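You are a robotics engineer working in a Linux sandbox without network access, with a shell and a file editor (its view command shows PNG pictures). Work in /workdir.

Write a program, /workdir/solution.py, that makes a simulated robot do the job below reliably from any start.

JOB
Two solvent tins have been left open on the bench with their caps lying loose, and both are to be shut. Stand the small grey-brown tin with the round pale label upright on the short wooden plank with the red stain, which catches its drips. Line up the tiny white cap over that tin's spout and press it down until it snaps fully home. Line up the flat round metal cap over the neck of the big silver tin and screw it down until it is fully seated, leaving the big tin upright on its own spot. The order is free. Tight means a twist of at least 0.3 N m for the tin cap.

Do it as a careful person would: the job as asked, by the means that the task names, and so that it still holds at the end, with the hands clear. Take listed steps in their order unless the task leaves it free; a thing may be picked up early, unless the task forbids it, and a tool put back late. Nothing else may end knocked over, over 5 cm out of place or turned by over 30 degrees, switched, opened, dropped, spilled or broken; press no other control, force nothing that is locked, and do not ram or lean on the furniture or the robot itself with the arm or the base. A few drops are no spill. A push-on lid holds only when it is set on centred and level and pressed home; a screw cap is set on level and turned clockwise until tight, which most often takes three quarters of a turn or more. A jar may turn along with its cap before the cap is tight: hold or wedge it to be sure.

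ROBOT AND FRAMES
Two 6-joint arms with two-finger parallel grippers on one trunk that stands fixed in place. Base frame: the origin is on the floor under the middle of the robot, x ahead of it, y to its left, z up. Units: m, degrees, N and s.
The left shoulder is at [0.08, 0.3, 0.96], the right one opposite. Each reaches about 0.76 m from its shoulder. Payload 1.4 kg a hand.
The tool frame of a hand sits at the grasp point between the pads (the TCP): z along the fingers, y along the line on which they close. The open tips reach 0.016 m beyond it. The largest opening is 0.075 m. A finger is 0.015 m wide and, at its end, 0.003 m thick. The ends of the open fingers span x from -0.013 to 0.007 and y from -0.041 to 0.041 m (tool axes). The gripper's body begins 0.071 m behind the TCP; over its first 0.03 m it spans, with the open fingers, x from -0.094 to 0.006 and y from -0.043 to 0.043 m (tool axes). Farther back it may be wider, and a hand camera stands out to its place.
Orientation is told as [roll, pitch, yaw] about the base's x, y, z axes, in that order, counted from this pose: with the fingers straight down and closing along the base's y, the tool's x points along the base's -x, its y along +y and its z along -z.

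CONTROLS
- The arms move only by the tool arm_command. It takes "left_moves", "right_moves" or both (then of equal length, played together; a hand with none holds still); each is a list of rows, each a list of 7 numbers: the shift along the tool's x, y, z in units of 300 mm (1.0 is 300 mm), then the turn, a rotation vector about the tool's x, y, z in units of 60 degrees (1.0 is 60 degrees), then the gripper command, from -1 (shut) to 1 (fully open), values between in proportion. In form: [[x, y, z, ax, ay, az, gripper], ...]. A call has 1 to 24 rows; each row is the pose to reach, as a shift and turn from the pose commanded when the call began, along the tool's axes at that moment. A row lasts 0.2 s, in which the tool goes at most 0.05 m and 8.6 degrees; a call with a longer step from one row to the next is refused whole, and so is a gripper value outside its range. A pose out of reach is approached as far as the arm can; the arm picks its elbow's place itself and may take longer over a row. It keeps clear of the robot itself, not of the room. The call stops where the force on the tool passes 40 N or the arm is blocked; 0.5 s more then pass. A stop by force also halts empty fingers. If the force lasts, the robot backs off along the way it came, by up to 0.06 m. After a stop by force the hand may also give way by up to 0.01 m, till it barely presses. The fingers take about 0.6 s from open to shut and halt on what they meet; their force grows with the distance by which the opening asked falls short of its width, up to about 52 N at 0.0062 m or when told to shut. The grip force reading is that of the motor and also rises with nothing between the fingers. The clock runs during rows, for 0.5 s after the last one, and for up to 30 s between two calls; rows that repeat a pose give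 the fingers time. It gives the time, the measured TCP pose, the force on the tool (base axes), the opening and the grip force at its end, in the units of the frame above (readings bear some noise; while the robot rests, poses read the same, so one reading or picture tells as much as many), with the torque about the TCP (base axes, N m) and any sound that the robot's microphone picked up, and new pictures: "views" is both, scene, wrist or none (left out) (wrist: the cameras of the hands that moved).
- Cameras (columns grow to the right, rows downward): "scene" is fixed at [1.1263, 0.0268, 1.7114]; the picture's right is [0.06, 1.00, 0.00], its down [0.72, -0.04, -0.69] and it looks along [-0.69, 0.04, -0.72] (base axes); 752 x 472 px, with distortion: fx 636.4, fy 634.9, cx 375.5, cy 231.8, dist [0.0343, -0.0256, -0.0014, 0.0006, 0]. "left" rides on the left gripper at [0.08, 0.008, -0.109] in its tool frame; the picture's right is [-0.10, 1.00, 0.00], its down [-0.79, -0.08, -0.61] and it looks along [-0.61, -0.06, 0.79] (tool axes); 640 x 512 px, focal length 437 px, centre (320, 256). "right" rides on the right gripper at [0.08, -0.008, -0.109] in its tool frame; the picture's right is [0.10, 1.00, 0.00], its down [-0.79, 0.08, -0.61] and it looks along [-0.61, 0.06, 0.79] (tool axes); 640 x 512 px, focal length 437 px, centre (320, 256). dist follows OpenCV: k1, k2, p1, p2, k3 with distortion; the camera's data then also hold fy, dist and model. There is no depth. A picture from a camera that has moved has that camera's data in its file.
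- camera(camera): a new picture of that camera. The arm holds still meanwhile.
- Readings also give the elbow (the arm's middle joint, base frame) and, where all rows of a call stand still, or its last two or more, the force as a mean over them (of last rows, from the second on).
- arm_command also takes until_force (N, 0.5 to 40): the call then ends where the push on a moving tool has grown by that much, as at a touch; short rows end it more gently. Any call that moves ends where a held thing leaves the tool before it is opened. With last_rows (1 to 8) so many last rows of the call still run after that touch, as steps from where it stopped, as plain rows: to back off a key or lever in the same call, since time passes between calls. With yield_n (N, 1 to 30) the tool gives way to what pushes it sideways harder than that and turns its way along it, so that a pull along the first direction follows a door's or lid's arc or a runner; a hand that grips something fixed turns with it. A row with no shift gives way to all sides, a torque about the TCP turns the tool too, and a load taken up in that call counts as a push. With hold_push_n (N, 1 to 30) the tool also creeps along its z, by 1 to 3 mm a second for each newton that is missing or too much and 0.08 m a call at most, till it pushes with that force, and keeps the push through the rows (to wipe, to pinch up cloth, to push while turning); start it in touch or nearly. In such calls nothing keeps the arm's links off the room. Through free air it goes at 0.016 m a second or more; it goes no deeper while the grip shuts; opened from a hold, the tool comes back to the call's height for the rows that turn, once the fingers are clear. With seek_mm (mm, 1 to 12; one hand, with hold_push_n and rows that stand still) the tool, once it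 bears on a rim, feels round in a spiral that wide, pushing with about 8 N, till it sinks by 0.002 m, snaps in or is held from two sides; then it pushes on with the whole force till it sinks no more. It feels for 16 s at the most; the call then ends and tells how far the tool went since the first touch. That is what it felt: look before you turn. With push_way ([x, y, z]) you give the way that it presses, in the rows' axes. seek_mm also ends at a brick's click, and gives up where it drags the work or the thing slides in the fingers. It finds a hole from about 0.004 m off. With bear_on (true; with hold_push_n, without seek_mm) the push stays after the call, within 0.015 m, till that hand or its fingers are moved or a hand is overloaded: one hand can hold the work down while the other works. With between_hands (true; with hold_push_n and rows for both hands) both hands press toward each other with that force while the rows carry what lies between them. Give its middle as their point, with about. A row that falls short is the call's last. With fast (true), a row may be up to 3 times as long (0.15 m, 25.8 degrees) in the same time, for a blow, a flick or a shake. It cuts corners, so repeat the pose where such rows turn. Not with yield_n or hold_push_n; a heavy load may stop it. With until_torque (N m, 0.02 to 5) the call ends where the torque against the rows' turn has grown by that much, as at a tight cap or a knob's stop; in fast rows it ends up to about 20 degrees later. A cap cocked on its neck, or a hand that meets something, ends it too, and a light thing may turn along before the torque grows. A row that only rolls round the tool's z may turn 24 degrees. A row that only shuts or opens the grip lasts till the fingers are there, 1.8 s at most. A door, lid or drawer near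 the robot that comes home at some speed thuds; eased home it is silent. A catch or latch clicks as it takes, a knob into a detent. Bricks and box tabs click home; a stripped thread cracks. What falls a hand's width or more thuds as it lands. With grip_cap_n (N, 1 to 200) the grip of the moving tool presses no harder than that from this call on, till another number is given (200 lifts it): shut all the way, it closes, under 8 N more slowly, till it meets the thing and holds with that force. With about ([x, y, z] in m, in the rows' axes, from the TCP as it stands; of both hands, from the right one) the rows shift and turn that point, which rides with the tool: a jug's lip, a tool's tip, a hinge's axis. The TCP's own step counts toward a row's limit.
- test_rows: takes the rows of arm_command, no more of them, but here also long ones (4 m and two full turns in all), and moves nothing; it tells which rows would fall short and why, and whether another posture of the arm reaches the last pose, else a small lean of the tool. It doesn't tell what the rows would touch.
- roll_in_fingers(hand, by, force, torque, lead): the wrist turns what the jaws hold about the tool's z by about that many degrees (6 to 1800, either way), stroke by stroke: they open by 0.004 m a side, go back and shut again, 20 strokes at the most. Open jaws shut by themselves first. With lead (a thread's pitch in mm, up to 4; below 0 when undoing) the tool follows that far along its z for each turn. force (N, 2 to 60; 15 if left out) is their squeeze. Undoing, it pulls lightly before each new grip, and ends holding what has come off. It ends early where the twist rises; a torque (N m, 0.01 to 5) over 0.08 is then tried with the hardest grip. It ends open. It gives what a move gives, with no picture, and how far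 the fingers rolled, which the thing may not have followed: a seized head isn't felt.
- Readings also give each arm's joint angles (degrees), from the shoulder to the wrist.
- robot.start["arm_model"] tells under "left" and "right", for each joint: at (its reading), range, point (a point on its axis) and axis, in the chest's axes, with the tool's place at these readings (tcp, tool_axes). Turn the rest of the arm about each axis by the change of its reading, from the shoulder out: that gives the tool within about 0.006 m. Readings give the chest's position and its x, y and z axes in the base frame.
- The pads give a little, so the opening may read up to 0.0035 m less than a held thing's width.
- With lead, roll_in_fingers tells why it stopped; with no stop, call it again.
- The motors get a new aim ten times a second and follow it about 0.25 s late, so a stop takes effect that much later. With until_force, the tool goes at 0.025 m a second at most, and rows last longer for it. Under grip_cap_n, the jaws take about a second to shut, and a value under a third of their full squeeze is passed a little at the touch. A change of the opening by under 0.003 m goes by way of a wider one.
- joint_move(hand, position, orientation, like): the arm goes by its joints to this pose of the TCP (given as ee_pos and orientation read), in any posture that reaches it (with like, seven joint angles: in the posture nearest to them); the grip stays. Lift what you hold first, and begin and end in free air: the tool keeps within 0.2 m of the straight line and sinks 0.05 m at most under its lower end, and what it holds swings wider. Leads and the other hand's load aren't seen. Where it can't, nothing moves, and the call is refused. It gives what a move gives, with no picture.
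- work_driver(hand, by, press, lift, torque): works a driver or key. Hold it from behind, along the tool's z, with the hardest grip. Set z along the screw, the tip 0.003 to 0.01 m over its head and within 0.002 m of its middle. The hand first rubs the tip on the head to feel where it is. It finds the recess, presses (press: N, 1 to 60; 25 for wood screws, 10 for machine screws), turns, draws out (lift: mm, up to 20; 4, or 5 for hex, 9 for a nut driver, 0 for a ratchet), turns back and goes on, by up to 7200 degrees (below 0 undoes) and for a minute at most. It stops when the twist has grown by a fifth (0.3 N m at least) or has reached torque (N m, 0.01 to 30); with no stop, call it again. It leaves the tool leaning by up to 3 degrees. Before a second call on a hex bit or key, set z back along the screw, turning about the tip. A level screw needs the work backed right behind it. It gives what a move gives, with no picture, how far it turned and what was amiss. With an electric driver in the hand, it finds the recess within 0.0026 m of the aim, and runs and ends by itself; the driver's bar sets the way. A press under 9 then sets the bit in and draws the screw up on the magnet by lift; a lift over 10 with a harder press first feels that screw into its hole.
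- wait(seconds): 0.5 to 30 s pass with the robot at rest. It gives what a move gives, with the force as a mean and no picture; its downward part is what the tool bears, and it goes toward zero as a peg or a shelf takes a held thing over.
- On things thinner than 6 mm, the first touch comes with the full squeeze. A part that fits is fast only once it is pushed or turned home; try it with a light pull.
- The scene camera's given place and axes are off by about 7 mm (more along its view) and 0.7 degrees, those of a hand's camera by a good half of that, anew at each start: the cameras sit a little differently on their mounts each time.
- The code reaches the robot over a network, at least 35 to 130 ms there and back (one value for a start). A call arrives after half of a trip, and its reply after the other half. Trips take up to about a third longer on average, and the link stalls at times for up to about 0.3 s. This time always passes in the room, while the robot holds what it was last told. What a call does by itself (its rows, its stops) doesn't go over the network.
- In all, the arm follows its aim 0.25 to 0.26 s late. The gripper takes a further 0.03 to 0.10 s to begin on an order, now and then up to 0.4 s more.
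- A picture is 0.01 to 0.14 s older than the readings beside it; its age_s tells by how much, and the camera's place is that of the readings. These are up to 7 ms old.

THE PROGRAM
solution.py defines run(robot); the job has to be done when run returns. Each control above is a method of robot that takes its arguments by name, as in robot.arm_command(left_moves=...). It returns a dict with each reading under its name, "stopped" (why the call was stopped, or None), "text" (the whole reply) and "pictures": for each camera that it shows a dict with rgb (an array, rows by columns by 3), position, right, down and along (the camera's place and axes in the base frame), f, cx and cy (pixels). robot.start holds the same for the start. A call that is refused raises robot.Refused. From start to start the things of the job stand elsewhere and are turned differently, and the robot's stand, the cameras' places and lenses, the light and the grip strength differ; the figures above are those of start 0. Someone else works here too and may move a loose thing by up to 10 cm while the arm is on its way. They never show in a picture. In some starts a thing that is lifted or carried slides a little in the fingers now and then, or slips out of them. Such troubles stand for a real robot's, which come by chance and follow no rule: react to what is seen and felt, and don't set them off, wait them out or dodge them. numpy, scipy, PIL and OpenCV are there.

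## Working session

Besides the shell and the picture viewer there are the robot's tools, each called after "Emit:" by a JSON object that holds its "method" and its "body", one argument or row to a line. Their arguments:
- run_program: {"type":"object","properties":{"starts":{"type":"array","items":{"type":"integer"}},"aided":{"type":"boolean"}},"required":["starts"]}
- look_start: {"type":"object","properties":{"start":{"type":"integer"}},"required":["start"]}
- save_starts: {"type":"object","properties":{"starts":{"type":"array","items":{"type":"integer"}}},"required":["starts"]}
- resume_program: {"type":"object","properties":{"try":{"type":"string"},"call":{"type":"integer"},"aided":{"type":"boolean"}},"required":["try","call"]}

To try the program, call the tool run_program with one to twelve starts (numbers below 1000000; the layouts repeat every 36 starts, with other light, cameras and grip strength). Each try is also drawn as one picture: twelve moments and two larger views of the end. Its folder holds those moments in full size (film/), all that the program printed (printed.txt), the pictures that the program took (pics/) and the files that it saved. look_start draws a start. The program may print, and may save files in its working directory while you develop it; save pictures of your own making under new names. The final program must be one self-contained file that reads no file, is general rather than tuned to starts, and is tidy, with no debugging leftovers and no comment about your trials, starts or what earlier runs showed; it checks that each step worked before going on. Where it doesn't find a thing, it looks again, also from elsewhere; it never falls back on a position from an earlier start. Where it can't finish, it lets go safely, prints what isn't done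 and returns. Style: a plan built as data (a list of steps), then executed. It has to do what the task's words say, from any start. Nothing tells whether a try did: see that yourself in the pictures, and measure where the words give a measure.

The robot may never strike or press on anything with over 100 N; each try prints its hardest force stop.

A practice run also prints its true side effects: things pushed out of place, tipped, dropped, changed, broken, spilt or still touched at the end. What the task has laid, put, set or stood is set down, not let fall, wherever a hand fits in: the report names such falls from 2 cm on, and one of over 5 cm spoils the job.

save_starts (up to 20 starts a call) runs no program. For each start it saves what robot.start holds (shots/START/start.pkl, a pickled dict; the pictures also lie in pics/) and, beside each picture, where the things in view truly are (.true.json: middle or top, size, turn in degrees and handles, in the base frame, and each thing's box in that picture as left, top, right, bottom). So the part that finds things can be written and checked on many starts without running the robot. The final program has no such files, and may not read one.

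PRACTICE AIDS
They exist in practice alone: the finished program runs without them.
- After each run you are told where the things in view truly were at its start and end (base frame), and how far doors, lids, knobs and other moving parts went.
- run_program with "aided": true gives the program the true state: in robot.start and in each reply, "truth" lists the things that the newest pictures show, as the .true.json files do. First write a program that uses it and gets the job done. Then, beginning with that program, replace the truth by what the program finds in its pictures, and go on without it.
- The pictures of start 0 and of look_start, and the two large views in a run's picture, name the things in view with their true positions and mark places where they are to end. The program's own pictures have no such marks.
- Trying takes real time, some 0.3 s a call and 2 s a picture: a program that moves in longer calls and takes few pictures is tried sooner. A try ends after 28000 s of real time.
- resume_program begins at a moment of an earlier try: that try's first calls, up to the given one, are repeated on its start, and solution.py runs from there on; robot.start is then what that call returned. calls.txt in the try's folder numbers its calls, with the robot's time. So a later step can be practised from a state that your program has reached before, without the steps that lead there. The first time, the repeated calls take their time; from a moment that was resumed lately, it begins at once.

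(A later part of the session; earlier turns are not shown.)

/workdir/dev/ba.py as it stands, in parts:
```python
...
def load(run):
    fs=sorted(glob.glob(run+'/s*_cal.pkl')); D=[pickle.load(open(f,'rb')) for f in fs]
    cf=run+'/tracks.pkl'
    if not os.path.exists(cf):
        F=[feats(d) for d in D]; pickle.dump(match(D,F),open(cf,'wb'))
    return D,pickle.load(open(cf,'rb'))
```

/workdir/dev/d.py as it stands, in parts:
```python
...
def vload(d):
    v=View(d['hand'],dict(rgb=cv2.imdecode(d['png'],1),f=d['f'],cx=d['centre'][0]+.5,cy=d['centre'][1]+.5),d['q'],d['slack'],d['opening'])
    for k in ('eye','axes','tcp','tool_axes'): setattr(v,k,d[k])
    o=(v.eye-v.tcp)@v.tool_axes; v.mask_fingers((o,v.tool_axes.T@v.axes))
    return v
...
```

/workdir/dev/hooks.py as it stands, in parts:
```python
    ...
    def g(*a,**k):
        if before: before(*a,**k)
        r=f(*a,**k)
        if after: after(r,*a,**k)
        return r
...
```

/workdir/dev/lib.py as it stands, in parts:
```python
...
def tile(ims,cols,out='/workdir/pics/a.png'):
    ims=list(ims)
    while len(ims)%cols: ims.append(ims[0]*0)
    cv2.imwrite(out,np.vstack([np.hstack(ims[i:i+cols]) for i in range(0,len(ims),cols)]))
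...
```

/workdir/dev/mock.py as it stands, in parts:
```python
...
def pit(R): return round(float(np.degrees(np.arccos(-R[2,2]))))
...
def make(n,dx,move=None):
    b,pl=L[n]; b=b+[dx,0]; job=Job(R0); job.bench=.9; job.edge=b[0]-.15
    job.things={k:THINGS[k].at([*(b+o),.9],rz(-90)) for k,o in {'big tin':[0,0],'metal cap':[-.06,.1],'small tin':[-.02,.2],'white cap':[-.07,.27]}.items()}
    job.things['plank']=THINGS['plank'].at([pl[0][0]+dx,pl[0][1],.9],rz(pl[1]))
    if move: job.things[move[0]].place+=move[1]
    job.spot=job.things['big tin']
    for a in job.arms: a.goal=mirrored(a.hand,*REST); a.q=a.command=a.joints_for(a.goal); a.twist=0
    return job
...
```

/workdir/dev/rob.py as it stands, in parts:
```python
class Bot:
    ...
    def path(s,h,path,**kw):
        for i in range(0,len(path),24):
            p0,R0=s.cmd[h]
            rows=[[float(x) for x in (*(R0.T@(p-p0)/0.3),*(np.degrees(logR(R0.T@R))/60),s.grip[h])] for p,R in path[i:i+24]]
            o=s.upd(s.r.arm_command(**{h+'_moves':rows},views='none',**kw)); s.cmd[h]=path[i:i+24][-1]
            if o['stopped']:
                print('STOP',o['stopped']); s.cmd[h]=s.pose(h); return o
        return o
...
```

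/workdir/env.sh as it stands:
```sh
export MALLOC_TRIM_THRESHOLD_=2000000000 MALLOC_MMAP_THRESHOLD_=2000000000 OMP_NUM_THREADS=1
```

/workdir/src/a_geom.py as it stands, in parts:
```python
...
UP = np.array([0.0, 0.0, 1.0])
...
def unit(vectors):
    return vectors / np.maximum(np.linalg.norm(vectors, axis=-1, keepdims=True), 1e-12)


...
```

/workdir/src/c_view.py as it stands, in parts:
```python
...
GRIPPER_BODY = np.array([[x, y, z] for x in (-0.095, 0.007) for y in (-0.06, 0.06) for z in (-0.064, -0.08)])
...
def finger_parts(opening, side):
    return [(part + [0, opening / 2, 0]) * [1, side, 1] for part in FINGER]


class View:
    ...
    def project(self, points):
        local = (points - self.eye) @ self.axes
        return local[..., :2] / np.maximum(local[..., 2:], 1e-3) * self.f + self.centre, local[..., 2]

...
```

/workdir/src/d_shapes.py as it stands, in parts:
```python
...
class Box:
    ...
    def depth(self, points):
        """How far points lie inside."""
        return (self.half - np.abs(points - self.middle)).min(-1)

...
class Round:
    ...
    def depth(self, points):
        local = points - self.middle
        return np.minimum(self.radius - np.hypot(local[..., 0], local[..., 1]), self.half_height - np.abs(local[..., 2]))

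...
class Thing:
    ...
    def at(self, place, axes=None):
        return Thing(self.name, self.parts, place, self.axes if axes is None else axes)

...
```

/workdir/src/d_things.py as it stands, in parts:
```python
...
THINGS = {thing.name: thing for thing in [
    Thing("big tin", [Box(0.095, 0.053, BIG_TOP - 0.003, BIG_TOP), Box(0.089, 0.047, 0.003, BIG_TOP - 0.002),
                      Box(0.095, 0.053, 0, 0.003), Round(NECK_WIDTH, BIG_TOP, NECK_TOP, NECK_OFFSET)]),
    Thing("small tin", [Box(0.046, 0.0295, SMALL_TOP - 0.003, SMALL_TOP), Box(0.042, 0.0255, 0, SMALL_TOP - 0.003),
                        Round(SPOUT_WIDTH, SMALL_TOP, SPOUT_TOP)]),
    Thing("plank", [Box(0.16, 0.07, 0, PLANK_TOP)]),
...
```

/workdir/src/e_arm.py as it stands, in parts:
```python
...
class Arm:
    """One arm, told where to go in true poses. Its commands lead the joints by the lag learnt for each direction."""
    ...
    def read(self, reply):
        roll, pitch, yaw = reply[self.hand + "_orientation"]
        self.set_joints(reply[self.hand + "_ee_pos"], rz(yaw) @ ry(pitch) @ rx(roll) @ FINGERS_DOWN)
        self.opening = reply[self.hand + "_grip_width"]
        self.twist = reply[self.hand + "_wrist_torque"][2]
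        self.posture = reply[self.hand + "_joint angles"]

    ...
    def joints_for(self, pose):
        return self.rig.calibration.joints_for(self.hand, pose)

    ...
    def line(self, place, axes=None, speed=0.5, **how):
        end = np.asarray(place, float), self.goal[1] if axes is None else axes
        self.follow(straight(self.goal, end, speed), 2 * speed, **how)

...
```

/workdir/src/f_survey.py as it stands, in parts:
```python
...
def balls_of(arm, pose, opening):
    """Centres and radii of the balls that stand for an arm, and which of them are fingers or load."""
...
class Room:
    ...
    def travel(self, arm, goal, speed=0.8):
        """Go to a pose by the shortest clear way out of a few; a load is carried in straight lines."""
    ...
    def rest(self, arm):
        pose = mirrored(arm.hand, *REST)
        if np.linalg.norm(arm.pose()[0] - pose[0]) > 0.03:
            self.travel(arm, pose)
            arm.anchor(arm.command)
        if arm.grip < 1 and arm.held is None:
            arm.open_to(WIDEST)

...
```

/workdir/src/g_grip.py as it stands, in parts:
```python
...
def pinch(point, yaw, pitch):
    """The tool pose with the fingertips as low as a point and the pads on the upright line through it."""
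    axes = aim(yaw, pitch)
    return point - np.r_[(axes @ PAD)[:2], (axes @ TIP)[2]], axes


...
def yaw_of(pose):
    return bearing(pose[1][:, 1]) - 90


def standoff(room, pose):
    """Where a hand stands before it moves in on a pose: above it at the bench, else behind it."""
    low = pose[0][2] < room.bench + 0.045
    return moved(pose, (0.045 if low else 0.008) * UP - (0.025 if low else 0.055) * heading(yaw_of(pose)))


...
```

```bash
cd /workdir && cat dev/d.py dev/hooks.py dev/lib.py dev/crops.py dev/mock.py; cat runs/022_start26/log.txt | cut -c1-220
```

```text
import pickle, os, time
np.set_printoptions(precision=2,suppress=True,linewidth=200)
def vdump(v):
    return {k:x for k,x in v.__dict__.items() if k in ('hand','q','slack','opening','f','centre','eye','axes','tcp','tool_axes')}|{'png':cv2.imencode('.png',v.rgb)[1]}
def vload(d):
    v=View(d['hand'],dict(rgb=cv2.imdecode(d['png'],1),f=d['f'],cx=d['centre'][0]+.5,cy=d['centre'][1]+.5),d['q'],d['slack'],d['opening'])
    for k in ('eye','axes','tcp','tool_axes'): setattr(v,k,d[k])
    o=(v.eye-v.tcp)@v.tool_axes; v.mask_fingers((o,v.tool_axes.T@v.axes))
    return v
class Spy:
    """counts calls, keeps last reply"""
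    def __init__(s,robot,n=0): s.r=robot; s.n=n; s.start=robot.start; s.last=dict(robot.start); s.Refused=robot.Refused
    def __getattr__(s,name):
        def f(**kw):
            o=getattr(s.r,name)(**kw); s.n+=1; s.last.update(o)
            for l in o.get('text','').split('\n'):
                if any(w in l.lower() for w in ('sound','heard','click','thud','micro')): print('   >>',s.n,l)
            return o
        return f
def tr(rig,name):
    t=rig.robot.last.get('truth') or []
    for x in (t['things'] if isinstance(t,dict) else t):
        if x['name']==name: return {k:v for k,v in x.items() if k not in('name','box','size')}


# ---- dev hooks
import sys, traceback
JOB=[None]
def _n(): return JOB[0].rig.robot.n if JOB[0] else 0
def P(*a): print(f"{_n()}[{JOB[0].rig.robot.last['t']:.0f}]",*a,flush=True)
def _wrap(owner,name,before=None,after=None):
    f=owner[name] if isinstance(owner,dict) else getattr(owner,name)
    def g(*a,**k):
        if before: before(*a,**k)
        r=f(*a,**k)
        if after: after(r,*a,**k)
        return r
    g.__name__=name
    if isinstance(owner,dict): owner[name]=g
    else: setattr(owner,name,g)
def mm(x): return (np.asarray(x)*1000).round(1)
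def pitch_of(R): return round(float(np.degrees(np.arccos(-R[2,2]))))
def tpack(t): return None if t is None else (t.name,t.place,t.axes)
def tun(t): return None if t is None else THINGS[t[0]].at(t[1],t[2])
def _look(v,arm):
    j=JOB[0]; v.n=_n(); d=vdump(v); d['things']={n:tpack(t) for n,t in j.things.items()}; d['arms']={a.hand:(a.pose(),a.opening,tpack(a.held)) for a in j.arms}; d['truth']=j.rig.robot.last.get('truth'); d['caller']=sys._getframe(2).f_code.co_name
    d.pop('png') if NOPNG else None
    pickle.dump(d,open(f'v{v.n:03d}_{arm.hand}.pkl','wb'))
NOPNG=False
def jsave(job):
    d=dict(n=_n(),start=job.rig.robot.start,cal=job.rig.calibration.__dict__,arms={a.hand:{k:(tpack(v) if k=='held' else v) for k,v in a.__dict__.items() if k!='rig'} for a in job.arms},
           things={n:tpack(t) for n,t in job.things.items()},job={k:(tpack(v) if k=='spot' else v) for k,v in job.__dict__.items() if k not in('rig','arms','things')})
    pickle.dump(d,open(f'job{_n()}.pkl','wb'))
def jload(robot,path):
    d=pickle.load(open('/workdir/runs/'+path,'rb')); spy=Spy(robot,d['n']); spy.start=d['start']; job=Job(spy); job.rig.calibration.__dict__.update(d['cal'])
    for a in job.arms: a.__dict__.update(d['arms'][a.hand]); a.held=tun(a.held)
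    job.things={n:tun(t) for n,t in d['things'].items()}; job.__dict__.update(d['job']); job.spot=tun(job.spot); return job
def truth_line(*names):
    j=JOB[0]; return ' '.join(f"{n}:{[v for k,v in (tr(j.rig,n) or {}).items()]}" for n in names if tr(j.rig,n))
G=globals()
_wrap(Job,'__init__',after=lambda r,j,robot: JOB.__setitem__(0,j))
_wrap(Arm,'look',after=_look)
_wrap(Room,'look_round',after=lambda r,j: P('FOUND bench',round(j.bench or 0,4),'edge',round(j.edge or 0,3),'; '.join(f"{n} {mm(t.place).round()} {bearing(t.axes[:,0]):.0f} s{t.support:.2f}" for n,t in j.things.items())))
_wrap(G,'match',after=lambda r,t,v,reach: P('    match',v.hand[0],getattr(v,'n',0),t.name,mm(across_sight(v,t.place)@(r.place-t.place)),f's{r.support:.2f}'))
_wrap(G,'move_in',before=lambda j,a,n,p: P('move_in',a.hand,n,mm(p[0]).round(),'yaw',round(yaw_of(p)),'pitch',pitch_of(p[1]),'margin',round(margin(a.joints_for(p)))))
_wrap(G,'grasp',after=lambda r,a,n: P('  grasp',n,a.opening,'dp',mm(a.pose()[0]-a.goal[0])))
_wrap(G,'cap_offset',after=lambda r,j,a,*x: P('  OFFSET',mm(r@rz(yaw_of(a.goal))),'dp',mm((a.pose()[0]-a.goal[0])@rz(yaw_of(a.goal))),'roll',round(float(np.degrees(a.goal[1][2,1])),1),truth_line('spout cap' if a.held.name=='white cap' else 'tin cap')))
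_wrap(G,'choose_stroke',after=lambda r,*a: P('  stroke',r))
_wrap(G,'release',before=lambda j,a,*x: P('  release',a.hand))
_wrap(G,'slide_big_tin',before=lambda j,a,t: P('SLIDE to',mm(t.place).round(),round(bearing(t.axes[:,0]))))
_wrap(Room,'watch',after=lambda r,j,a,p,s: P('  watch',a.hand,mm(a.goal[0]).round(),'yaw',round(yaw_of(a.goal)),'pitch',pitch_of(a.goal[1])))
def _follow(r,a,path,speed=.5,free=True,force=0.,keep=None):
    if force or not free: P('    ~',a.hand[0],'F',force,'yaw',round(yaw_of(a.goal)),'dp',mm(a.pose()[0]-a.goal[0]),'dR',turn_of(a.pose()[1]@a.goal[1].T).round(1),'T',a.twist,'w',a.opening)
_wrap(Arm,'follow',after=_follow)
def _step(s):
    def act(job): jsave(job); P('STEP',s.name); s.action(job)
    return s._replace(action=act)
PLAN=[_step(s) for s in PLAN]
_run=run
def run(robot):
    so=sys.stdout; sys.stdout=open('log.txt','w')
    try:
        if RESUME: carry_out(jload(robot,RESUME))
        else: _run(Spy(robot))
    except BaseException: traceback.print_exc(file=sys.stdout); raise
    finally:
        sys.stdout.close(); sys.stdout=so
        print('\n'.join(l.strip()[:170] for l in open('log.txt') if l.startswith(('Trouble','Not done'))))
RESUME=None
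import glob,pickle,time,sys,json,os
for _f in sorted(glob.glob('/workdir/src/[a-w]_*.py')): exec(compile(open(_f).read(),_f,'exec'))
np.set_printoptions(precision=2,suppress=True,linewidth=200)
def rpy_to_R(o): return rz(o[2])@ry(o[1])@rx(o[0])@FINGERS_DOWN
def mk(d,prev=None):
    h=d['cam']; q=inverse(h,np.array(d[h+'_ee_pos']),rpy_to_R(d[h+'_orientation']))
    return View(h,d['pic'],q,np.tanh((inverse(h,*d['cmd'][h])-q)/0.1),d[h+'_grip_width'])
def tile(ims,cols,out='/workdir/pics/a.png'):
    ims=list(ims)
    while len(ims)%cols: ims.append(ims[0]*0)
    cv2.imwrite(out,np.vstack([np.hstack(ims[i:i+cols]) for i in range(0,len(ims),cols)]))
exec(open('/workdir/dev/d.py').read())
def loadrun(run):
    D,cd=pickle.load(open(run+'/cal.pkl','rb')); c=Calibration(); c.__dict__.update(cd); n=int(run.split('start')[-1])%36; T={}
    for f in glob.glob(f'/workdir/shots/{n}/pics/*.true.json'):
        for t in json.load(open(f))['things']: T[t['name']]=t
    OFF={'thinner tin':[0,0],'tin cap':[-.06,.1],'naphtha tin':[-.02,.2],'spout cap':[-.07,.27]}
    for k in OFF:
        if k in T: b=np.array(T[k]['centre'][:2])-OFF[k]
    for k in OFF: T.setdefault(k,dict(centre=[*(b+OFF[k]),.9],yaw=-90))
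    return [vload(d) for d in D],c,T
def crop(v,things,centre,size,out=240,gamma=1.0,dots=True):
    c,d=v.project(np.asarray(centre,float))
    if d<0.05 or not v.shows(c): return None
    sc=out/(size*v.f/d); up=v.project(np.asarray(centre)+[0,0,.01])[0]-c; up/=np.linalg.norm(up); A=sc*np.array([[-up[1],up[0]],[-up[0],-up[1]]])
    M=np.c_[A,out/2-A@c]; im=cv2.warpAffine(np.uint8(255*(v.rgb[:,:,::-1]/255)**gamma),M,(out,out),flags=cv2.INTER_CUBIC)
    for th in things if dots else []:
        p=v.project(th.outline(v.eye)[0])[0]
        for x,ok in zip(p@A.T+M[:,2],v.clear(p)): cv2.circle(im,np.int32(x*8),8,(0,255,0) if ok else (0,0,255),-1,cv2.LINE_AA,3)
    return im
NM={'big tin':'thinner tin','small tin':'naphtha tin','plank':'finish test plank','metal cap':'tin cap','white cap':'spout cap'}
exec(open('/workdir/dev/lib.py').read())
# crops.py size px cols centre|tip files
ims=[]
for f in sys.argv[5:]:
    v=vload(pickle.load(open(f,'rb'))); c=v.tcp+v.tool_axes@TIP-[0,0,.005] if sys.argv[4]=='tip' else np.array(eval(sys.argv[4])); n=int(sys.argv[2])
    im=crop(v,[],c,float(sys.argv[1]),n,.8)
    if im is None: im=cv2.resize(v.rgb[::-1,::-1,::-1],(n,n))
    cv2.putText(im,os.path.basename(f)[:-4],(2,12),0,.45,(0,255,0)); ims.append(im)
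tile(ims,int(sys.argv[3]))
exec(open('/workdir/dev/lib.py').read())
import traceback
L=pickle.load(open('/workdir/dev/layouts.pkl','rb')); start=pickle.load(open('/workdir/shots/0/start.pkl','rb'))
class R0: start=start
LOG=[]; ST={}
def play(s,cmds,**o):
    for a,p in cmds.items():
        a.command=p[-1]; a.q=a.joints_for(a.goal); a.slack=np.zeros(6); ST['rows']+=len(p); ST['m']=min(ST['m'],min(margin(q) for q in p))
        if a.grip>-1: a.opening=(a.grip+1)/2*WIDEST
    s.sounds.append('heard: snap')
Rig.play=play; Arm.anchor=lambda s,q:None
def grasp(a,n): a.grip=-1; a.opening=GRIPS[n].width; ST['turn0']=yaw_of(a.goal)
Room.confirm=lambda s,a,n:np.zeros(3)
def lr(s):
    for a in s.arms: s.rest(a)
Room.look_round=lr
def cap_offset(job,arm): return arm.carried().place-mouth_of(job.things[TIN_OF[arm.held.name]]).place
_f=Arm.follow
def follow(s,path,speed=.5,free=True,force=0.,keep=NO_JOINTS):
    y=yaw_of(s.goal); _f(s,path,speed,False,force,keep)
    if force>0 and s.held is None and s.grip<0: ST['turn']+=y-yaw_of(s.goal); s.twist=max(0.05,(ST['turn']-260)*.02)
    else: s.twist=0
Arm.follow=follow
def pit(R): return round(float(np.degrees(np.arccos(-R[2,2]))))
_m=move_in
def move_in(j,a,n,p): LOG.append(f"{a.hand[0]}:{n[0]}{n.split()[-1][0]} y{round(yaw_of(p))} p{pit(p[1])}"+(f" h{p[0][2]-.9:.2f}" if 'tin' in n else '')); _m(j,a,n,p)
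_c=choose_stroke
def choose_stroke(*a): r=_c(*a); LOG.append(f"st{r[1]}/{r[2]}"); return r
_w=Room.watch
def watch(j,a,p,s):
    _w(j,a,p,s); e=a.goal[0]+a.goal[1]@CAMERA_PLACE[a.hand]; u=unit((p-e)*[1,1,0]); r=(p-e)@a.goal[1]@CAMERA_AXES[a.hand]; assert r[1]<0; LOG.append(f"w{np.linalg.norm(p-e):.2f}/{np.degrees(np.arccos(abs(u@s))):.0f}")
Room.watch=watch
_s=slide_big_tin
def slide_big_tin(j,a,t): LOG.append(f"SLIDE{((t.place-j.things['big tin'].place)[:2]*100).round()}{bearing(t.axes[:,0]):.0f}"); _s(j,a,t)
def make(n,dx,move=None):
    b,pl=L[n]; b=b+[dx,0]; job=Job(R0); job.bench=.9; job.edge=b[0]-.15
    job.things={k:THINGS[k].at([*(b+o),.9],rz(-90)) for k,o in {'big tin':[0,0],'metal cap':[-.06,.1],'small tin':[-.02,.2],'white cap':[-.07,.27]}.items()}
    job.things['plank']=THINGS['plank'].at([pl[0][0]+dx,pl[0][1],.9],rz(pl[1]))
    if move: job.things[move[0]].place+=move[1]
    job.spot=job.things['big tin']
    for a in job.arms: a.goal=mirrored(a.hand,*REST); a.q=a.command=a.joints_for(a.goal); a.twist=0
    return job
def sim(n,dx,move=None):
    LOG.clear(); ST.update(rows=0,m=99,turn=0); job=make(n,dx,move); t=time.time(); import io,contextlib; o=io.StringIO()
    try:
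        with contextlib.redirect_stdout(o): carry_out(job)
    except Exception: LOG.append(traceback.format_exc()[-400:])
    nd=[s.name[:14] for s in PLAN if not s.done(job)]
    return not nd and not o.getvalue(),f"{n} {dx:+.2f} {move or ''} {' '.join(LOG)} |m{ST['m']:.0f} {time.time()-t:.0f}s {'NOT DONE '+str(nd) if nd else ''} {set(l.split(': ')[-1] for l in o.getvalue().splitlines()) or ''}"
if __name__=='__main__':
    for n in eval(sys.argv[1]):
        for dx in eval(sys.argv[2]): print(sim(n,dx)[1],flush=True)
1[2]     ~ l F 0.0 yaw 0 dp [0.6 0.5 0.8] dR [ 0.1  0.2 -0.2] T 0.0 w 0.075
3[5]     ~ r F 0.0 yaw 0 dp [-1.4  1.7  0.9] dR [ 0.1  0.2 -0. ] T 0.03 w 0.0752
32[34] FOUND bench 0.8971 edge 0.398 big tin [ 546. -169.  896.] -90 s0.51; small tin [525.  31. 897.] 90 s0.52; plank [503. 310. 897.] 70 s0.56; metal cap [485. -69. 898.] 0 s0.68; white cap [475. 101. 898.] 0 s0.66
32[34] STEP press the white cap home on the small tin
32[34] move_in left white cap [470. 103. 918.] yaw -26 pitch 40 margin 66
35[64]     match l 35 white cap [-0.1 -0.1] s0.81
37[66]     match l 37 white cap [ 0.2 -0.4] s0.69
39[70]   grasp white cap 0.0119 dp [ 0.4  1.6 -3.3]
42[79]   watch right [ 438.  -46. 1083.] yaw 45 pitch 54
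43[79]     match r 43 small tin [-0.3 -0.1] s0.56
45[82]     match l 45 small tin [0.2 0.1] s0.42
45[82]     match l 45 mouth [-0.  -0.1] s0.47
45[82]     match l 45 white cap [-0.5  0.2] s0.64
46[82]     match r 46 small tin [ 0.2 -0. ] s0.45
46[82]     match r 46 mouth [-0.   0.5] s0.50
46[82]     match r 46 white cap [ 1.6 -4.6] s0.54
46[82]   OFFSET [-0.7 -0.8 10. ] dp [0.5 0.1 1.4] roll 0.0 spout cap:[[0.52, 0.03, 1.045], -94.0, 0, [1.037, 1.053]]
49[85]     match l 49 small tin [0.2 0. ] s0.51
49[85]     match l 49 mouth [-0.1 -0.2] s0.61
49[85]     match l 49 white cap [-0.4 -0.4] s0.60
50[85]     match r 50 small tin [0.2 0.3] s0.44
50[85]     match r 50 mouth [-0. -0.] s0.52
50[85]     match r 50 white cap [ 0.1 -0.4] s0.52
50[85]   OFFSET [ 0.5 -0.9  1.6] dp [ 0.3 -1.2 -3.1] roll 0.6 spout cap:[[0.52, 0.029, 1.034], -95.0, 1, [1.026, 1.042]]
53[88]     match l 53 small tin [ 0.1 -0.1] s0.50
53[88]     match l 53 mouth [-0. -0.] s0.61
53[88]     match l 53 white cap [-0.6 -0.1] s0.65
54[88]     match r 54 small tin [ 0.3 -0.3] s0.43
54[88]     match r 54 mouth [ 0.  -0.1] s0.48
54[88]     match r 54 white cap [-0.  -0.5] s0.67
54[88]   OFFSET [-0.3 -0.3  5.9] dp [-0.1 -1.2 -1.6] roll 1.2 spout cap:[[0.519, 0.03, 1.038], -96.0, 1, [1.03, 1.047]]
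55[92]     ~ l F 0.0 yaw -32 dp [-0.1 -1.2 -1.2] dR [-0.   0.2 -0.3] T 0.03 w 0.0122
56[93]     ~ l F 0.0 yaw -32 dp [-0.  -1.4  0.8] dR [-0.2  0.  -0.3] T -0.01 w 0.0122
57[94]     ~ l F 3 yaw -32 dp [-0.8 -1.2 -0.3] dR [-0.1  0.  -0.3] T -0.02 w 0.0122
58[94]     ~ l F 5 yaw -32 dp [-1. -1. -1.] dR [-0.1  0.1 -0.3] T -0.03 w 0.0122
59[95]     ~ l F 7 yaw -32 dp [-1.6 -1.4 -1.4] dR [ 0.1  0.3 -0.4] T -0.03 w 0.0122
60[96]     ~ l F 9 yaw -32 dp [-1.8 -1.1 -1.7] dR [ 0.1  0.4 -0.3] T 0.0 w 0.0122
61[97]     ~ l F 11 yaw -32 dp [-2.3 -0.8 -2.5] dR [ 0.2  0.5 -0.3] T 0.04 w 0.0122
   >> 62 heard: snap
62[98]     ~ l F 13 yaw -32 dp [-3.4 -0.1 -3.9] dR [ 0.4  0.9 -0.3] T -0.06 w 0.0122
63[98]     ~ l F 15 yaw -32 dp [-3.1 -0.3 -4.6] dR [ 0.4  0.9 -0.3] T -0.03 w 0.0122
64[100]     ~ l F 0.0 yaw -32 dp [ 0.5 -0.  -0.6] dR [-0.4 -0.1 -0. ] T 0.04 w 0.0122
64[100]   release left
66[103]     ~ l F 0.0 yaw -32 dp [1.2 0.9 0.6] dR [ 0.1 -0.2  0.1] T 0.01 w 0.0403
67[103]     match l 67 white cap [1.1 0.2] s0.73
72[114] STEP stand the small tin on the plank
72[114] move_in left small tin [525.  31. 972.] yaw 0 pitch 45 margin 44
75[119]     match l 75 small tin [ 1.6 -0.5] s0.39
77[120]     match l 77 small tin [0.3 1.1] s0.37
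80[126]   grasp small tin 0.0458 dp [-0.1 -0.8 -0.5]
85[144]   watch right [ 468.  198. 1021.] yaw 76 pitch 60
86[144]     match r 86 plank [ 1.5 -1.1] s0.68
90[149]     ~ l F 0.0 yaw 1 dp [3.7 0.9 3.5] dR [ 0.  -0.9  0.1] T -0.05 w 0.0458
90[149]   release left
92[152]     ~ l F 0.0 yaw 1 dp [1.4 0.  3.2] dR [ 0.  -0.4 -0.1] T 0.02 w 0.0748
93[152]     match r 93 small tin [-0.8 -4.3] s0.35
98[166] STEP set the metal cap on the big tin's neck
98[166] move_in right metal cap [481. -72. 916.] yaw 39 pitch 40 margin 65
101[171]     match r 101 metal cap [ 0.8 -0.8] s0.84
103[173]     match r 103 metal cap [-0.2 -0.3] s0.73
105[176]   grasp metal cap 0.0298 dp [ 0.4 -0.8 -2.4]
109[192]   watch left [ 468.  -57. 1170.] yaw -63 pitch 60
110[192]     match l 110 big tin [0. 0.] s0.00
Trouble with 'set the metal cap on the big tin's neck': the big tin is not where it was seen.
111[193]     ~ l F 0.0 yaw -63 dp [ 0.4 -0.7 -4.9] dR [ 0.4  0.5 -0.1] T 0.03 w 0.0748
111[193]   release left
113[196]     ~ l F 0.0 yaw -63 dp [ 0.7 -0.9  0.6] dR [-0.3 -0.4 -0.1] T 0.04 w 0.0748
114[198]     ~ r F 0.0 yaw 12 dp [ 0.4 -0.1 -0.9] dR [-0.1  0.4 -0.3] T 0.07 w 0.0298
117[208]     ~ r F 0.0 yaw 39 dp [-0.3 -0.1  0.8] dR [-0.2 -0.2  0.1] T 0.03 w 0.0298
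117[208]   release right
119[211]     ~ r F 0.0 yaw 39 dp [-0.4  1.7  0.1] dR [ 0.   0.1 -0.2] T -0.03 w 0.0546
152[255] FOUND bench 0.8971 edge 0.398 big tin [ 546. -165.  897.] -95 s0.52; small tin [509. 310. 918.] 94 s0.39; plank [503. 310. 897.] 70 s0.53; metal cap [486. -69. 898.] 0 s0.69; white cap [ 510.  310. 1030.] 0 s0.6
152[255] STEP set the metal cap on the big tin's neck
152[255] move_in right metal cap [481. -72. 916.] yaw 28 pitch 40 margin 66
155[266]     match r 155 metal cap [ 0.3 -0.4] s0.78
157[267]     match r 157 metal cap [ 0.  -0.4] s0.72
159[271]   grasp metal cap 0.0299 dp [ 0.5  1.  -0.2]
163[286]   watch left [ 465.  -53. 1170.] yaw -62 pitch 60
164[286]     match l 164 big tin [0. 0.] s0.00
Trouble with 'set the metal cap on the big tin's neck': the big tin is not where it was seen.
165[287]     ~ l F 0.0 yaw -62 dp [-0.6  1.2 -1.9] dR [0.3 0.1 0. ] T 0.03 w 0.0748
165[287]   release left
167[290]     ~ l F 0.0 yaw -62 dp [ 0.7  0.9 -0.9] dR [0.1 0.  0.1] T 0.06 w 0.0748
168[292]     ~ r F 0.0 yaw 13 dp [-0.6 -0.8  1.3] dR [-0.1 -0.  -0. ] T 0.02 w 0.0299
171[302]     ~ r F 0.0 yaw 28 dp [ 0.9 -0.1  2.5] dR [ 0.4 -0.4 -0. ] T -0.07 w 0.0299
171[302]   release right
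173[305]     ~ r F 0.0 yaw 28 dp [-0.5 -0.2 -2.4] dR [-0.4 -0.   0.1] T 0.03 w 0.0548
206[352] FOUND bench 0.8971 edge 0.398 big tin [ 546. -165.  897.] -95 s0.52; small tin [509. 310. 918.] 94 s0.38; plank [503. 310. 897.] 70 s0.54; metal cap [486. -71. 898.] 0 s0.70; white cap [ 510.  310. 1030.] 0 s0.6
206[352] STEP set the metal cap on the big tin's neck
206[352] move_in right metal cap [482. -73. 916.] yaw 28 pitch 40 margin 66
209[377]     match r 209 metal cap [ 0.7 -0.9] s0.80
211[379]     match r 211 metal cap [-0.6 -0.3] s0.77
213[385]   grasp metal cap 0.0299 dp [ 0.1  1.  -2.1]
217[400]   watch left [ 465.  -53. 1170.] yaw -62 pitch 60
218[400]     match l 218 big tin [0. 0.] s0.00
Trouble with 'set the metal cap on the big tin's neck': the big tin is not where it was seen.
219[402]     ~ l F 0.0 yaw -62 dp [ 0.2 -0.7 -2.7] dR [ 0.2  0.2 -0.1] T 0.02 w 0.0748
219[402]   release left
221[405]     ~ l F 0.0 yaw -62 dp [ 0.7 -1.  -1.5] dR [-0.1  0.3  0. ] T 0.06 w 0.0748
222[407]     ~ r F 0.0 yaw 13 dp [0.2 1.2 0.3] dR [0.  0.1 0.2] T 0.01 w 0.0299
225[417]     ~ r F 0.0 yaw 28 dp [-0.5 -0.2  1.8] dR [-0.  -0.1  0.1] T -0.06 w 0.0299
225[417]   release right
227[420]     ~ r F 0.0 yaw 28 dp [ 0.2 -0.  -3.2] dR [0.  0.2 0.2] T 0.06 w 0.0549
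260[472] FOUND bench 0.8971 edge 0.398 big tin [ 546. -165.  897.] -95 s0.51; small tin [509. 311. 918.] 95 s0.38; plank [503. 310. 897.] 70 s0.53; metal cap [486. -73. 898.] 0 s0.68; white cap [ 510.  310. 1029.] 0 s0.6
260[472] STEP screw the metal cap tight
260[472] move_in left big tin [ 549. -131. 1030.] yaw -95 pitch 85 margin 16
264[497]     match l 264 big tin [-0.1 -1. ] s0.73
266[499]     match l 266 big tin [ 0.2 -1.2] s0.68
269[505]   grasp big tin 0.0523 dp [ 0.1  0.1 -0.3]
Trouble with 'screw the metal cap tight': the right hand has no room to turn the metal cap.
270[506]     ~ l F 0.0 yaw -95 dp [-0.4 -0.1 -0.2] dR [-0.1 -0.2  0. ] T -0.06 w 0.0519
270[506]   release left
272[509]     ~ l F 0.0 yaw -95 dp [ 1.   0.4 -4.8] dR [ 0.   0.4 -0. ] T 0.08 w 0.075
303[553] FOUND bench 0.8971 edge 0.398 big tin [ 547. -165.  897.] -95 s0.52; small tin [508. 310. 918.] 95 s0.38; plank [503. 310. 897.] 70 s0.54; metal cap [486. -73. 898.] 0 s0.69; white cap [ 510.  310. 1030.] 0 s0.6
303[553] STEP screw the metal cap tight
303[553] move_in left big tin [ 550. -131. 1029.] yaw -95 pitch 85 margin 15
307[572]     match l 307 big tin [-0.2 -1.4] s0.67
309[573]     match l 309 big tin [ 0.8 -1.5] s0.72
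311[577]   grasp big tin 0.0517 dp [-0.6 -0.6 -0.5]
Trouble with 'screw the metal cap tight': the right hand has no room to turn the metal cap.
312[579]     ~ l F 0.0 yaw -95 dp [-1.  -0.6 -0.4] dR [-0.   0.5 -0.2] T 0.02 w 0.0517
312[579]   release left
314[582]     ~ l F 0.0 yaw -95 dp [-0.5 -0.7 -6.5] dR [ 0.2  0.5 -0.2] T 0.09 w 0.0748
345[625] FOUND bench 0.8971 edge 0.398 big tin [ 547. -165.  897.] -95 s0.52; small tin [509. 310. 918.] 94 s0.39; plank [503. 310. 897.] 70 s0.54; metal cap [486. -73. 898.] 0 s0.68; white cap [ 510.  310. 1030.] 0 s0.6
345[625] STEP screw the metal cap tight
345[625] move_in left big tin [ 550. -131. 1029.] yaw -95 pitch 85 margin 15
349[642]     match l 349 big tin [ 1.  -1.5] s0.73
351[644]     match l 351 big tin [-0.8 -1.5] s0.69
355[650]   grasp big tin 0.0518 dp [-0.7 -0.8 -2.6]
Trouble with 'screw the metal cap tight': the right hand has no room to turn the metal cap.
356[652]     ~ l F 0.0 yaw -95 dp [-0.4 -0.1 -2.7] dR [0.4 0.7 0.2] T 0.01 w 0.0518
356[652]   release left
358[655]     ~ l F 0.0 yaw -95 dp [ 0.6 -1.2 -9. ] dR [0.4 0.7 0.1] T 0.04 w 0.0749
389[700] FOUND bench 0.8971 edge 0.398 big tin [ 547. -165.  897.] -95 s0.51; small tin [509. 310. 918.] 94 s0.38; plank [503. 310. 897.] 70 s0.54; metal cap [486. -73. 898.] 0 s0.68; white cap [ 510.  311. 1030.] 0 s0.6
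Not done: set the metal cap on the big tin's neck.
Not done: screw the metal cap tight.
```

```bash
cd /workdir && . env.sh && ls runs/022_start26 | head -80 | tr '\n' ' '; ls runs/022_start26/film; cat > /tmp/q.py <<'E'
exec(open('/workdir/dev/lib.py').read())
for f in sorted(glob.glob('/workdir/runs/022_start26/v*.pkl')):
    n=int(os.path.basename(f)[1:4])
    if 60<n<135:
        d=pickle.load(open(f,'rb')); t=d['truth']
        t=t['things'] if isinstance(t,dict) else t
        print(n,d['hand'],d['caller'],[(x['name'],x.get('centre'),x.get('yaw')) for x in t or [] if x['name']=='thinner tin'])
E
python3 /tmp/q.py; sed -n 96,122p runs/022_start26/calls.txt | cut -c1-150
```

```text
calls.txt film film.png job152.pkl job206.pkl job260.pkl job303.pkl job32.pkl job345.pkl job72.pkl job98.pkl log.txt pics printed.txt solution.py v006_left.pkl v007_right.pkl v009_left.pkl v010_right.pkl v012_left.pkl v013_right.pkl v015_left.pkl v016_right.pkl v018_left.pkl v019_right.pkl v021_left.pkl v022_right.pkl v024_left.pkl v025_right.pkl v027_left.pkl v028_right.pkl v030_left.pkl v031_right.pkl v035_left.pkl v037_left.pkl v043_right.pkl v045_left.pkl v046_right.pkl v049_left.pkl v050_right.pkl v053_left.pkl v054_right.pkl v067_left.pkl v075_left.pkl v077_left.pkl v086_right.pkl v093_right.pkl v101_right.pkl v103_right.pkl v110_left.pkl v126_left.pkl v127_right.pkl v129_left.pkl v130_right.pkl v132_left.pkl v133_right.pkl v135_left.pkl v136_right.pkl v138_left.pkl v139_right.pkl v141_left.pkl v142_right.pkl v144_left.pkl v145_right.pkl v147_left.pkl v148_right.pkl v150_left.pkl v151_right.pkl v155_right.pkl v157_right.pkl v164_left.pkl v180_left.pkl v181_right.pkl v183_left.pkl v184_right.pkl v186_left.pkl v187_right.pkl v189_left.pkl v190_right.pkl v192_left.pkl 00_0s.png
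01_22s.png
02_71s.png
03_103s.png
04_133s.png
05_173s.png
06_221s.png
07_278s.png
08_352s.png
09_463s.png
10_573s.png
11_700s.png
67 left confirm [('thinner tin', [0.54, -0.17, 0.993], -90.0)]
75 left confirm [('thinner tin', [0.54, -0.17, 0.993], -90.0)]
77 left confirm [('thinner tin', [0.54, -0.17, 0.993], -90.0)]
86 right confirm [('thinner tin', [0.54, -0.17, 0.993], -90.0)]
93 right confirm [('thinner tin', [0.54, -0.17, 0.993], -90.0)]
101 right confirm [('thinner tin', [0.54, -0.166, 0.993], -95.0)]
103 right confirm [('thinner tin', [0.54, -0.166, 0.993], -95.0)]
110 left confirm [('thinner tin', [0.54, -0.166, 0.993], -95.0)]
126 left survey [('thinner tin', [0.54, -0.166, 0.993], -95.0)]
127 right survey [('thinner tin', [0.54, -0.166, 0.993], -95.0)]
129 left survey [('thinner tin', [0.54, -0.166, 0.993], -95.0)]
130 right survey [('thinner tin', [0.54, -0.166, 0.993], -95.0)]
132 left survey [('thinner tin', [0.54, -0.166, 0.993], -95.0)]
133 right survey [('thinner tin', [0.54, -0.166, 0.993], -95.0)]
96 163.3 s arm_command
97 165.2 s arm_command
98 166.0 s joint_move
99 167.0 s arm_command
100 171.0 s arm_command
101 171.1 s camera
102 172.6 s arm_command
103 172.6 s camera
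104 174.3 s arm_command
105 176.5 s arm_command
106 177.9 s arm_command
107 183.5 s arm_command
108 186.1 s arm_command
109 191.6 s arm_command
110 191.6 s camera
111 192.7 s arm_command
112 193.4 s arm_command
113 196.0 s arm_command
114 197.8 s arm_command
115 203.4 s arm_command
116 206.6 s arm_command
117 208.3 s arm_command
118 209.4 s arm_command
119 211.4 s arm_command
120 215.9 s arm_command
121 216.7 s joint_move
122 220.5 s arm_command
```

```bash
cd /workdir && . env.sh && sed -n 86,101p runs/022_start26/calls.txt; cat > /tmp/q.py <<'E'
__name__='x'
exec(open('/workdir/dev/mock.py').read())
d=pickle.load(open('/workdir/runs/022_start26/job98.pkl','rb'))
v=pickle.load(open('/workdir/runs/022_start26/v093_right.pkl','rb'))
job=make(26,0); job.rig.calibration.__dict__.update(d['cal']); job.things={n:THINGS[n].at(t[1],t[2]) for n,t in d['things'].items()}; job.bench=d['job']['bench']; job.edge=d['job']['edge']
ST.update(rows=0,m=99,turn=0)
for a in job.arms: a.goal=v['arms'][a.hand][0]; a.q=a.command=a.joints_for(a.goal); a.opening=.075
def fol(s,path,speed=.5,**k):
    print(s.hand,len(path))
    for p in path:
        c,r,f=balls_of(s,p,s.opening); g=-job.things['big tin'].depth(c)-r
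        if g.min()<.06: print('  ',(p[0]*1000).round(),round(yaw_of(p)),pit(p[1]),round(g.min()*1000),g.argmin(),c[g.argmin()].round(3)*1000)
    s.goal=path[-1]; s.q=s.command=s.joints_for(s.goal)
Arm.follow=fol
for a in job.arms: job.rest(a)
a=job.arms[1]; a.opening=.055
job.travel(a,standoff(job,pinch(job.things['metal cap'].place+.0035*UP,39,40)))
E
python3 /tmp/q.py
```

```text
86 144.6 s camera
87 145.6 s arm_command
88 146.3 s arm_command
89 147.2 s arm_command
90 149.0 s arm_command
91 149.9 s arm_command
92 151.9 s arm_command
93 152.0 s camera
94 156.8 s arm_command
95 157.5 s joint_move
96 163.3 s arm_command
97 165.2 s arm_command
98 166.0 s joint_move
99 167.0 s arm_command
100 171.0 s arm_command
101 171.1 s camera
left 10
right 31
   [ 470.  -18. 1123.] 52 51 56 4 [ 497.  -54. 1137.]
   [ 469.  -40. 1124.] 50 49 48 2 [ 500.  -66. 1123.]
   [ 467.  -62. 1126.] 47 48 38 0 [ 500.  -83. 1114.]
   [ 463.  -83. 1127.] 44 47 39 0 [ 495. -106. 1115.]
   [ 458. -104. 1127.] 41 46 39 0 [ 489. -129. 1115.]
   [ 452. -125. 1128.] 38 45 40 0 [ 481. -151. 1116.]
   [ 445. -144. 1128.] 35 44 43 0 [ 473. -172. 1115.]
   [ 437. -163. 1127.] 32 42 46 1 [ 470. -189. 1122.]
   [ 428. -182. 1127.] 29 41 54 3 [ 458. -212. 1134.]
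right 16
   [ 424. -211. 1034.] 22 36 53 18 [ 439. -230. 1144.]
   [ 433. -195. 1025.] 24 36 44 18 [ 448. -213. 1134.]
   [ 440. -178. 1015.] 27 37 36 7 [ 466. -201. 1081.]
   [ 447. -161. 1005.] 29 37 29 7 [ 473. -183. 1071.]
   [ 453. -143.  994.] 32 38 23 7 [ 479. -164. 1060.]
   [ 457. -125.  984.] 34 39 19 7 [ 484. -145. 1050.]
   [ 460. -107.  973.] 37 39 15 7 [ 487. -126. 1039.]
   [462. -88. 961.] 39 40 16 7 [ 489. -107. 1028.]
```

View /workdir/runs/022_start26/film/05_173s.png

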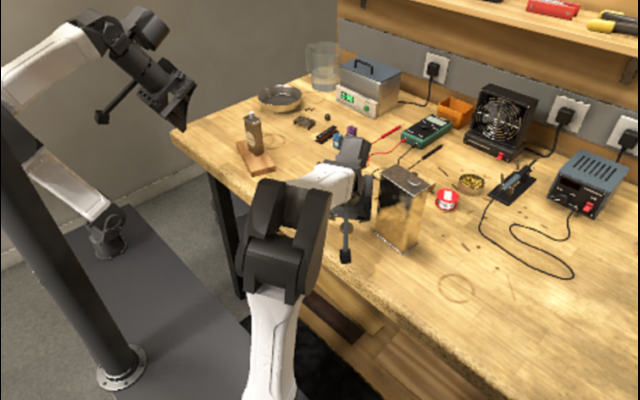

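```bash
cd /workdir && . env.sh && cat > dev/balls.py <<'E'
exec(open('/workdir/dev/lib.py').read())
ims=[]
for f in sys.argv[1:]:
    d=pickle.load(open(f,'rb')); v=vload(d); o='left' if v.hand=='right' else 'right'; pose,op,held=d['arms'][o]
    class A: hand=o; held=None
    c,r,_=balls_of(A,pose,op); p,z=v.project(c); im=np.uint8(255*(v.rgb[:,:,::-1]/255)**.6).copy()
    for a,b,rr in zip(p,z,r):
        if b>.03: cv2.circle(im,np.int32(a),int(rr*v.f/b),(0,255,0),1,cv2.LINE_AA)
    ims.append(im[::-1,::-1])
tile(ims,2)
E
python3 dev/balls.py runs/022_start26/v{046_right,110_left,086_right,093_right}.pkl
```

```text
(no output)
```

View /workdir/pics/a.png

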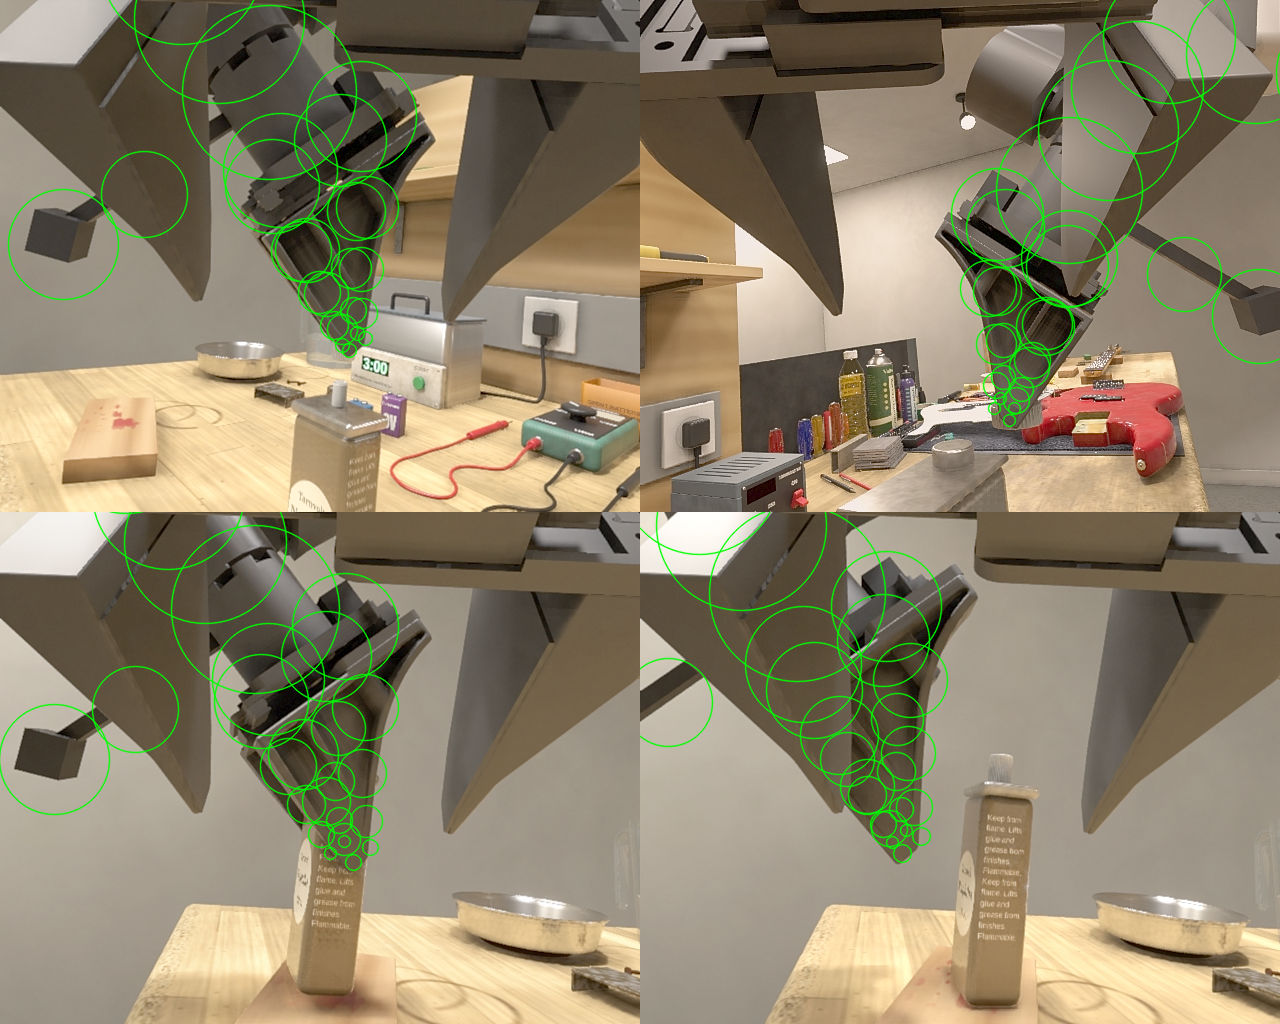

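```bash
cd /workdir && . env.sh && cat > /tmp/q.py <<'E'
exec(open('/workdir/dev/lib.py').read())
# find views in which the other hand is seen, by viewing direction in its tool frame
out=[]
for f in sorted(glob.glob('/workdir/runs/022_start26/v*.pkl')):
    d=pickle.load(open(f,'rb')); o='left' if d['hand']=='right' else 'right'; (p,R),op,held=d['arms'][o]
    c=p+R@[-.04,0,-.05]; l=(c-d['eye'])@d['axes']; px=l[:2]/l[2]*d['f']+d['centre']
    if l[2]>0 and 0<px[0]<640 and 0<px[1]<512: print(os.path.basename(f),unit((d['eye']-c)@R),round(l[2],2),px.round(),op)
E
python3 /tmp/q.py | head -40; python3 - <<'E'
import json,glob,numpy as np
for n in range(40):
    j=json.load(open(glob.glob(f'/workdir/shots/{n}/pics/*scene.json')[0])); print(n,np.round(j['position'],2),round(j['f']),end=' | ')
E
```

```text
v024_left.pkl [-0.9  -0.25  0.36] 0.31 [406. 488.] 0.0752
v025_right.pkl [-0.9   0.25  0.36] 0.31 [231. 484.] 0.075
v043_right.pkl [ 0.13 -0.99  0.05] 0.23 [371. 305.] 0.0122
v046_right.pkl [ 0.27 -0.96 -0.05] 0.24 [297. 300.] 0.0122
v050_right.pkl [ 0.23 -0.97 -0.08] 0.24 [296. 281.] 0.0122
v054_right.pkl [ 0.22 -0.97 -0.06] 0.24 [298. 289.] 0.0122
v086_right.pkl [ 0.31 -0.95  0.02] 0.24 [308. 302.] 0.0458
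v093_right.pkl [ 0.18 -0.97  0.16] 0.24 [397. 317.] 0.0748
v110_left.pkl [ 0.11  0.99 -0.02] 0.28 [269. 220.] 0.0298
v144_left.pkl [-0.9  -0.24  0.36] 0.31 [405. 485.] 0.0749
v145_right.pkl [-0.9   0.23  0.38] 0.3 [230. 493.] 0.0748
v164_left.pkl [ 0.14  0.99 -0.  ] 0.28 [278. 236.] 0.0299
v198_left.pkl [-0.9  -0.25  0.37] 0.31 [411. 494.] 0.0752
v199_right.pkl [-0.9   0.25  0.36] 0.3 [229. 487.] 0.0748
v218_left.pkl [ 0.12  0.99 -0.01] 0.28 [276. 231.] 0.0299
v252_left.pkl [-0.9  -0.24  0.36] 0.31 [414. 488.] 0.0746
v253_right.pkl [-0.9   0.25  0.37] 0.3 [232. 494.] 0.0748
v264_left.pkl [-0.27  0.73  0.63] 0.44 [114. 233.] 0.0746
v266_left.pkl [-0.28  0.71  0.65] 0.42 [103. 247.] 0.0746
v295_left.pkl [-0.9  -0.24  0.36] 0.31 [412. 486.] 0.0746
v296_right.pkl [-0.9   0.24  0.37] 0.3 [230. 496.] 0.075
v307_left.pkl [-0.26  0.74  0.62] 0.44 [118. 232.] 0.0746
v309_left.pkl [-0.26  0.71  0.65] 0.42 [110. 249.] 0.0746
v337_left.pkl [-0.89 -0.25  0.37] 0.31 [403. 494.] 0.0746
v338_right.pkl [-0.9   0.23  0.36] 0.3 [223. 487.] 0.0748
v349_left.pkl [-0.27  0.73  0.62] 0.44 [117. 231.] 0.0746
v351_left.pkl [-0.27  0.71  0.65] 0.42 [106. 249.] 0.0746
v381_left.pkl [-0.9  -0.24  0.36] 0.31 [413. 489.] 0.0746
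v382_right.pkl [-0.9   0.25  0.37] 0.3 [230. 492.] 0.0749
0 [1.13 0.03 1.71] 636 | 1 [ 0.07 -0.47  1.63] 491 | 2 [ 0.05 -0.42  1.69] 636 | 3 [1.39 0.32 1.84] 636 | 4 [0.56 0.8  1.58] 446 | 5 [ 0.4  -0.95  1.79] 636 | 6 [0.06 0.55 1.57] 453 | 7 [0.57 0.86 1.55] 454 | 8 [ 1.22 -0.14  1.53] 636 | 9 [0.15 0.57 1.69] 467 | 10 [0.35 1.08 1.68] 636 | 11 [0.1  0.48 1.66] 432 | 12 [1.03 0.28 1.63] 542 | 13 [ 0.06 -0.43  1.7 ] 636 | 14 [-0.08  0.53  2.03] 636 | 15 [1.16 0.12 1.77] 636 | 16 [ 1.05 -0.02  1.73] 636 | 17 [1.19 0.09 1.69] 616 | 18 [ 1.04 -0.28  1.62] 636 | 19 [0.43 1.02 1.73] 636 | 20 [ 1.01 -0.13  1.71] 636 | 21 [ 1.23 -0.26  1.98] 636 | 22 [1.14 0.05 1.69] 636 | 23 [ 1.08 -0.02  1.71] 631 | 24 [0.06 0.59 1.56] 426 | 25 [1.26 0.11 2.01] 636 | 26 [-0.03 -0.52  1.6 ] 488 | 27 [ 0.44 -0.72  1.52] 636 | 28 [1.14 0.29 1.58] 566 | 29 [1.26 0.22 1.99] 636 | 30 [1.01 0.28 1.64] 553 | 31 [ 1.16 -0.06  1.67] 636 | 32 [ 0.05 -0.51  1.59] 464 | 33 [-0.1   0.62  2.01] 636 | 34 [1.28 0.51 1.89] 636 | 35 [ 0.06 -0.51  1.63] 523 | 36 [1.4  0.56 1.72] 636 | 37 [0.29 1.02 1.67] 636 | 38 [ 1.2  -0.17  2.01] 636 | 39 [ 0.07 -0.4   1.7 ] 636 | 
```

```bash
cd /workdir && . env.sh && cat > dev/hull.py <<'E'
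exec(open('/workdir/dev/lib.py').read())
ims=[]
for f in sys.argv[1:]:
    d=pickle.load(open(f,'rb')); v=vload(d); o='left' if v.hand=='right' else 'right'; (P,R),op,held=d['arms'][o]
    c,z=v.project(P+R@[-.04,0,-.06]); sc=600/(.26*v.f/z); M=np.c_[-sc*np.eye(2),300+sc*c]
    im=cv2.warpAffine(np.uint8(255*(v.rgb[:,:,::-1]/255)**.55),M,(600,600),flags=cv2.INTER_CUBIC)
    for part in finger_parts(op,1)+finger_parts(op,-1)+[GRIPPER_BODY]:
        p=v.project(P+part@R.T)[0]@M[:,:2].T+M[:,2]
        for i in range(8):
            for b in (1,2,4):
                if not i&b: cv2.line(im,np.int32(p[i]),np.int32(p[i|b]),(0,255,0),1,cv2.LINE_AA)
    ims.append(im)
tile(ims,2)
E
python3 dev/hull.py runs/022_start26/v{024_left,025_right,264_left,086_right}.pkl
```

```text
(no output)
```

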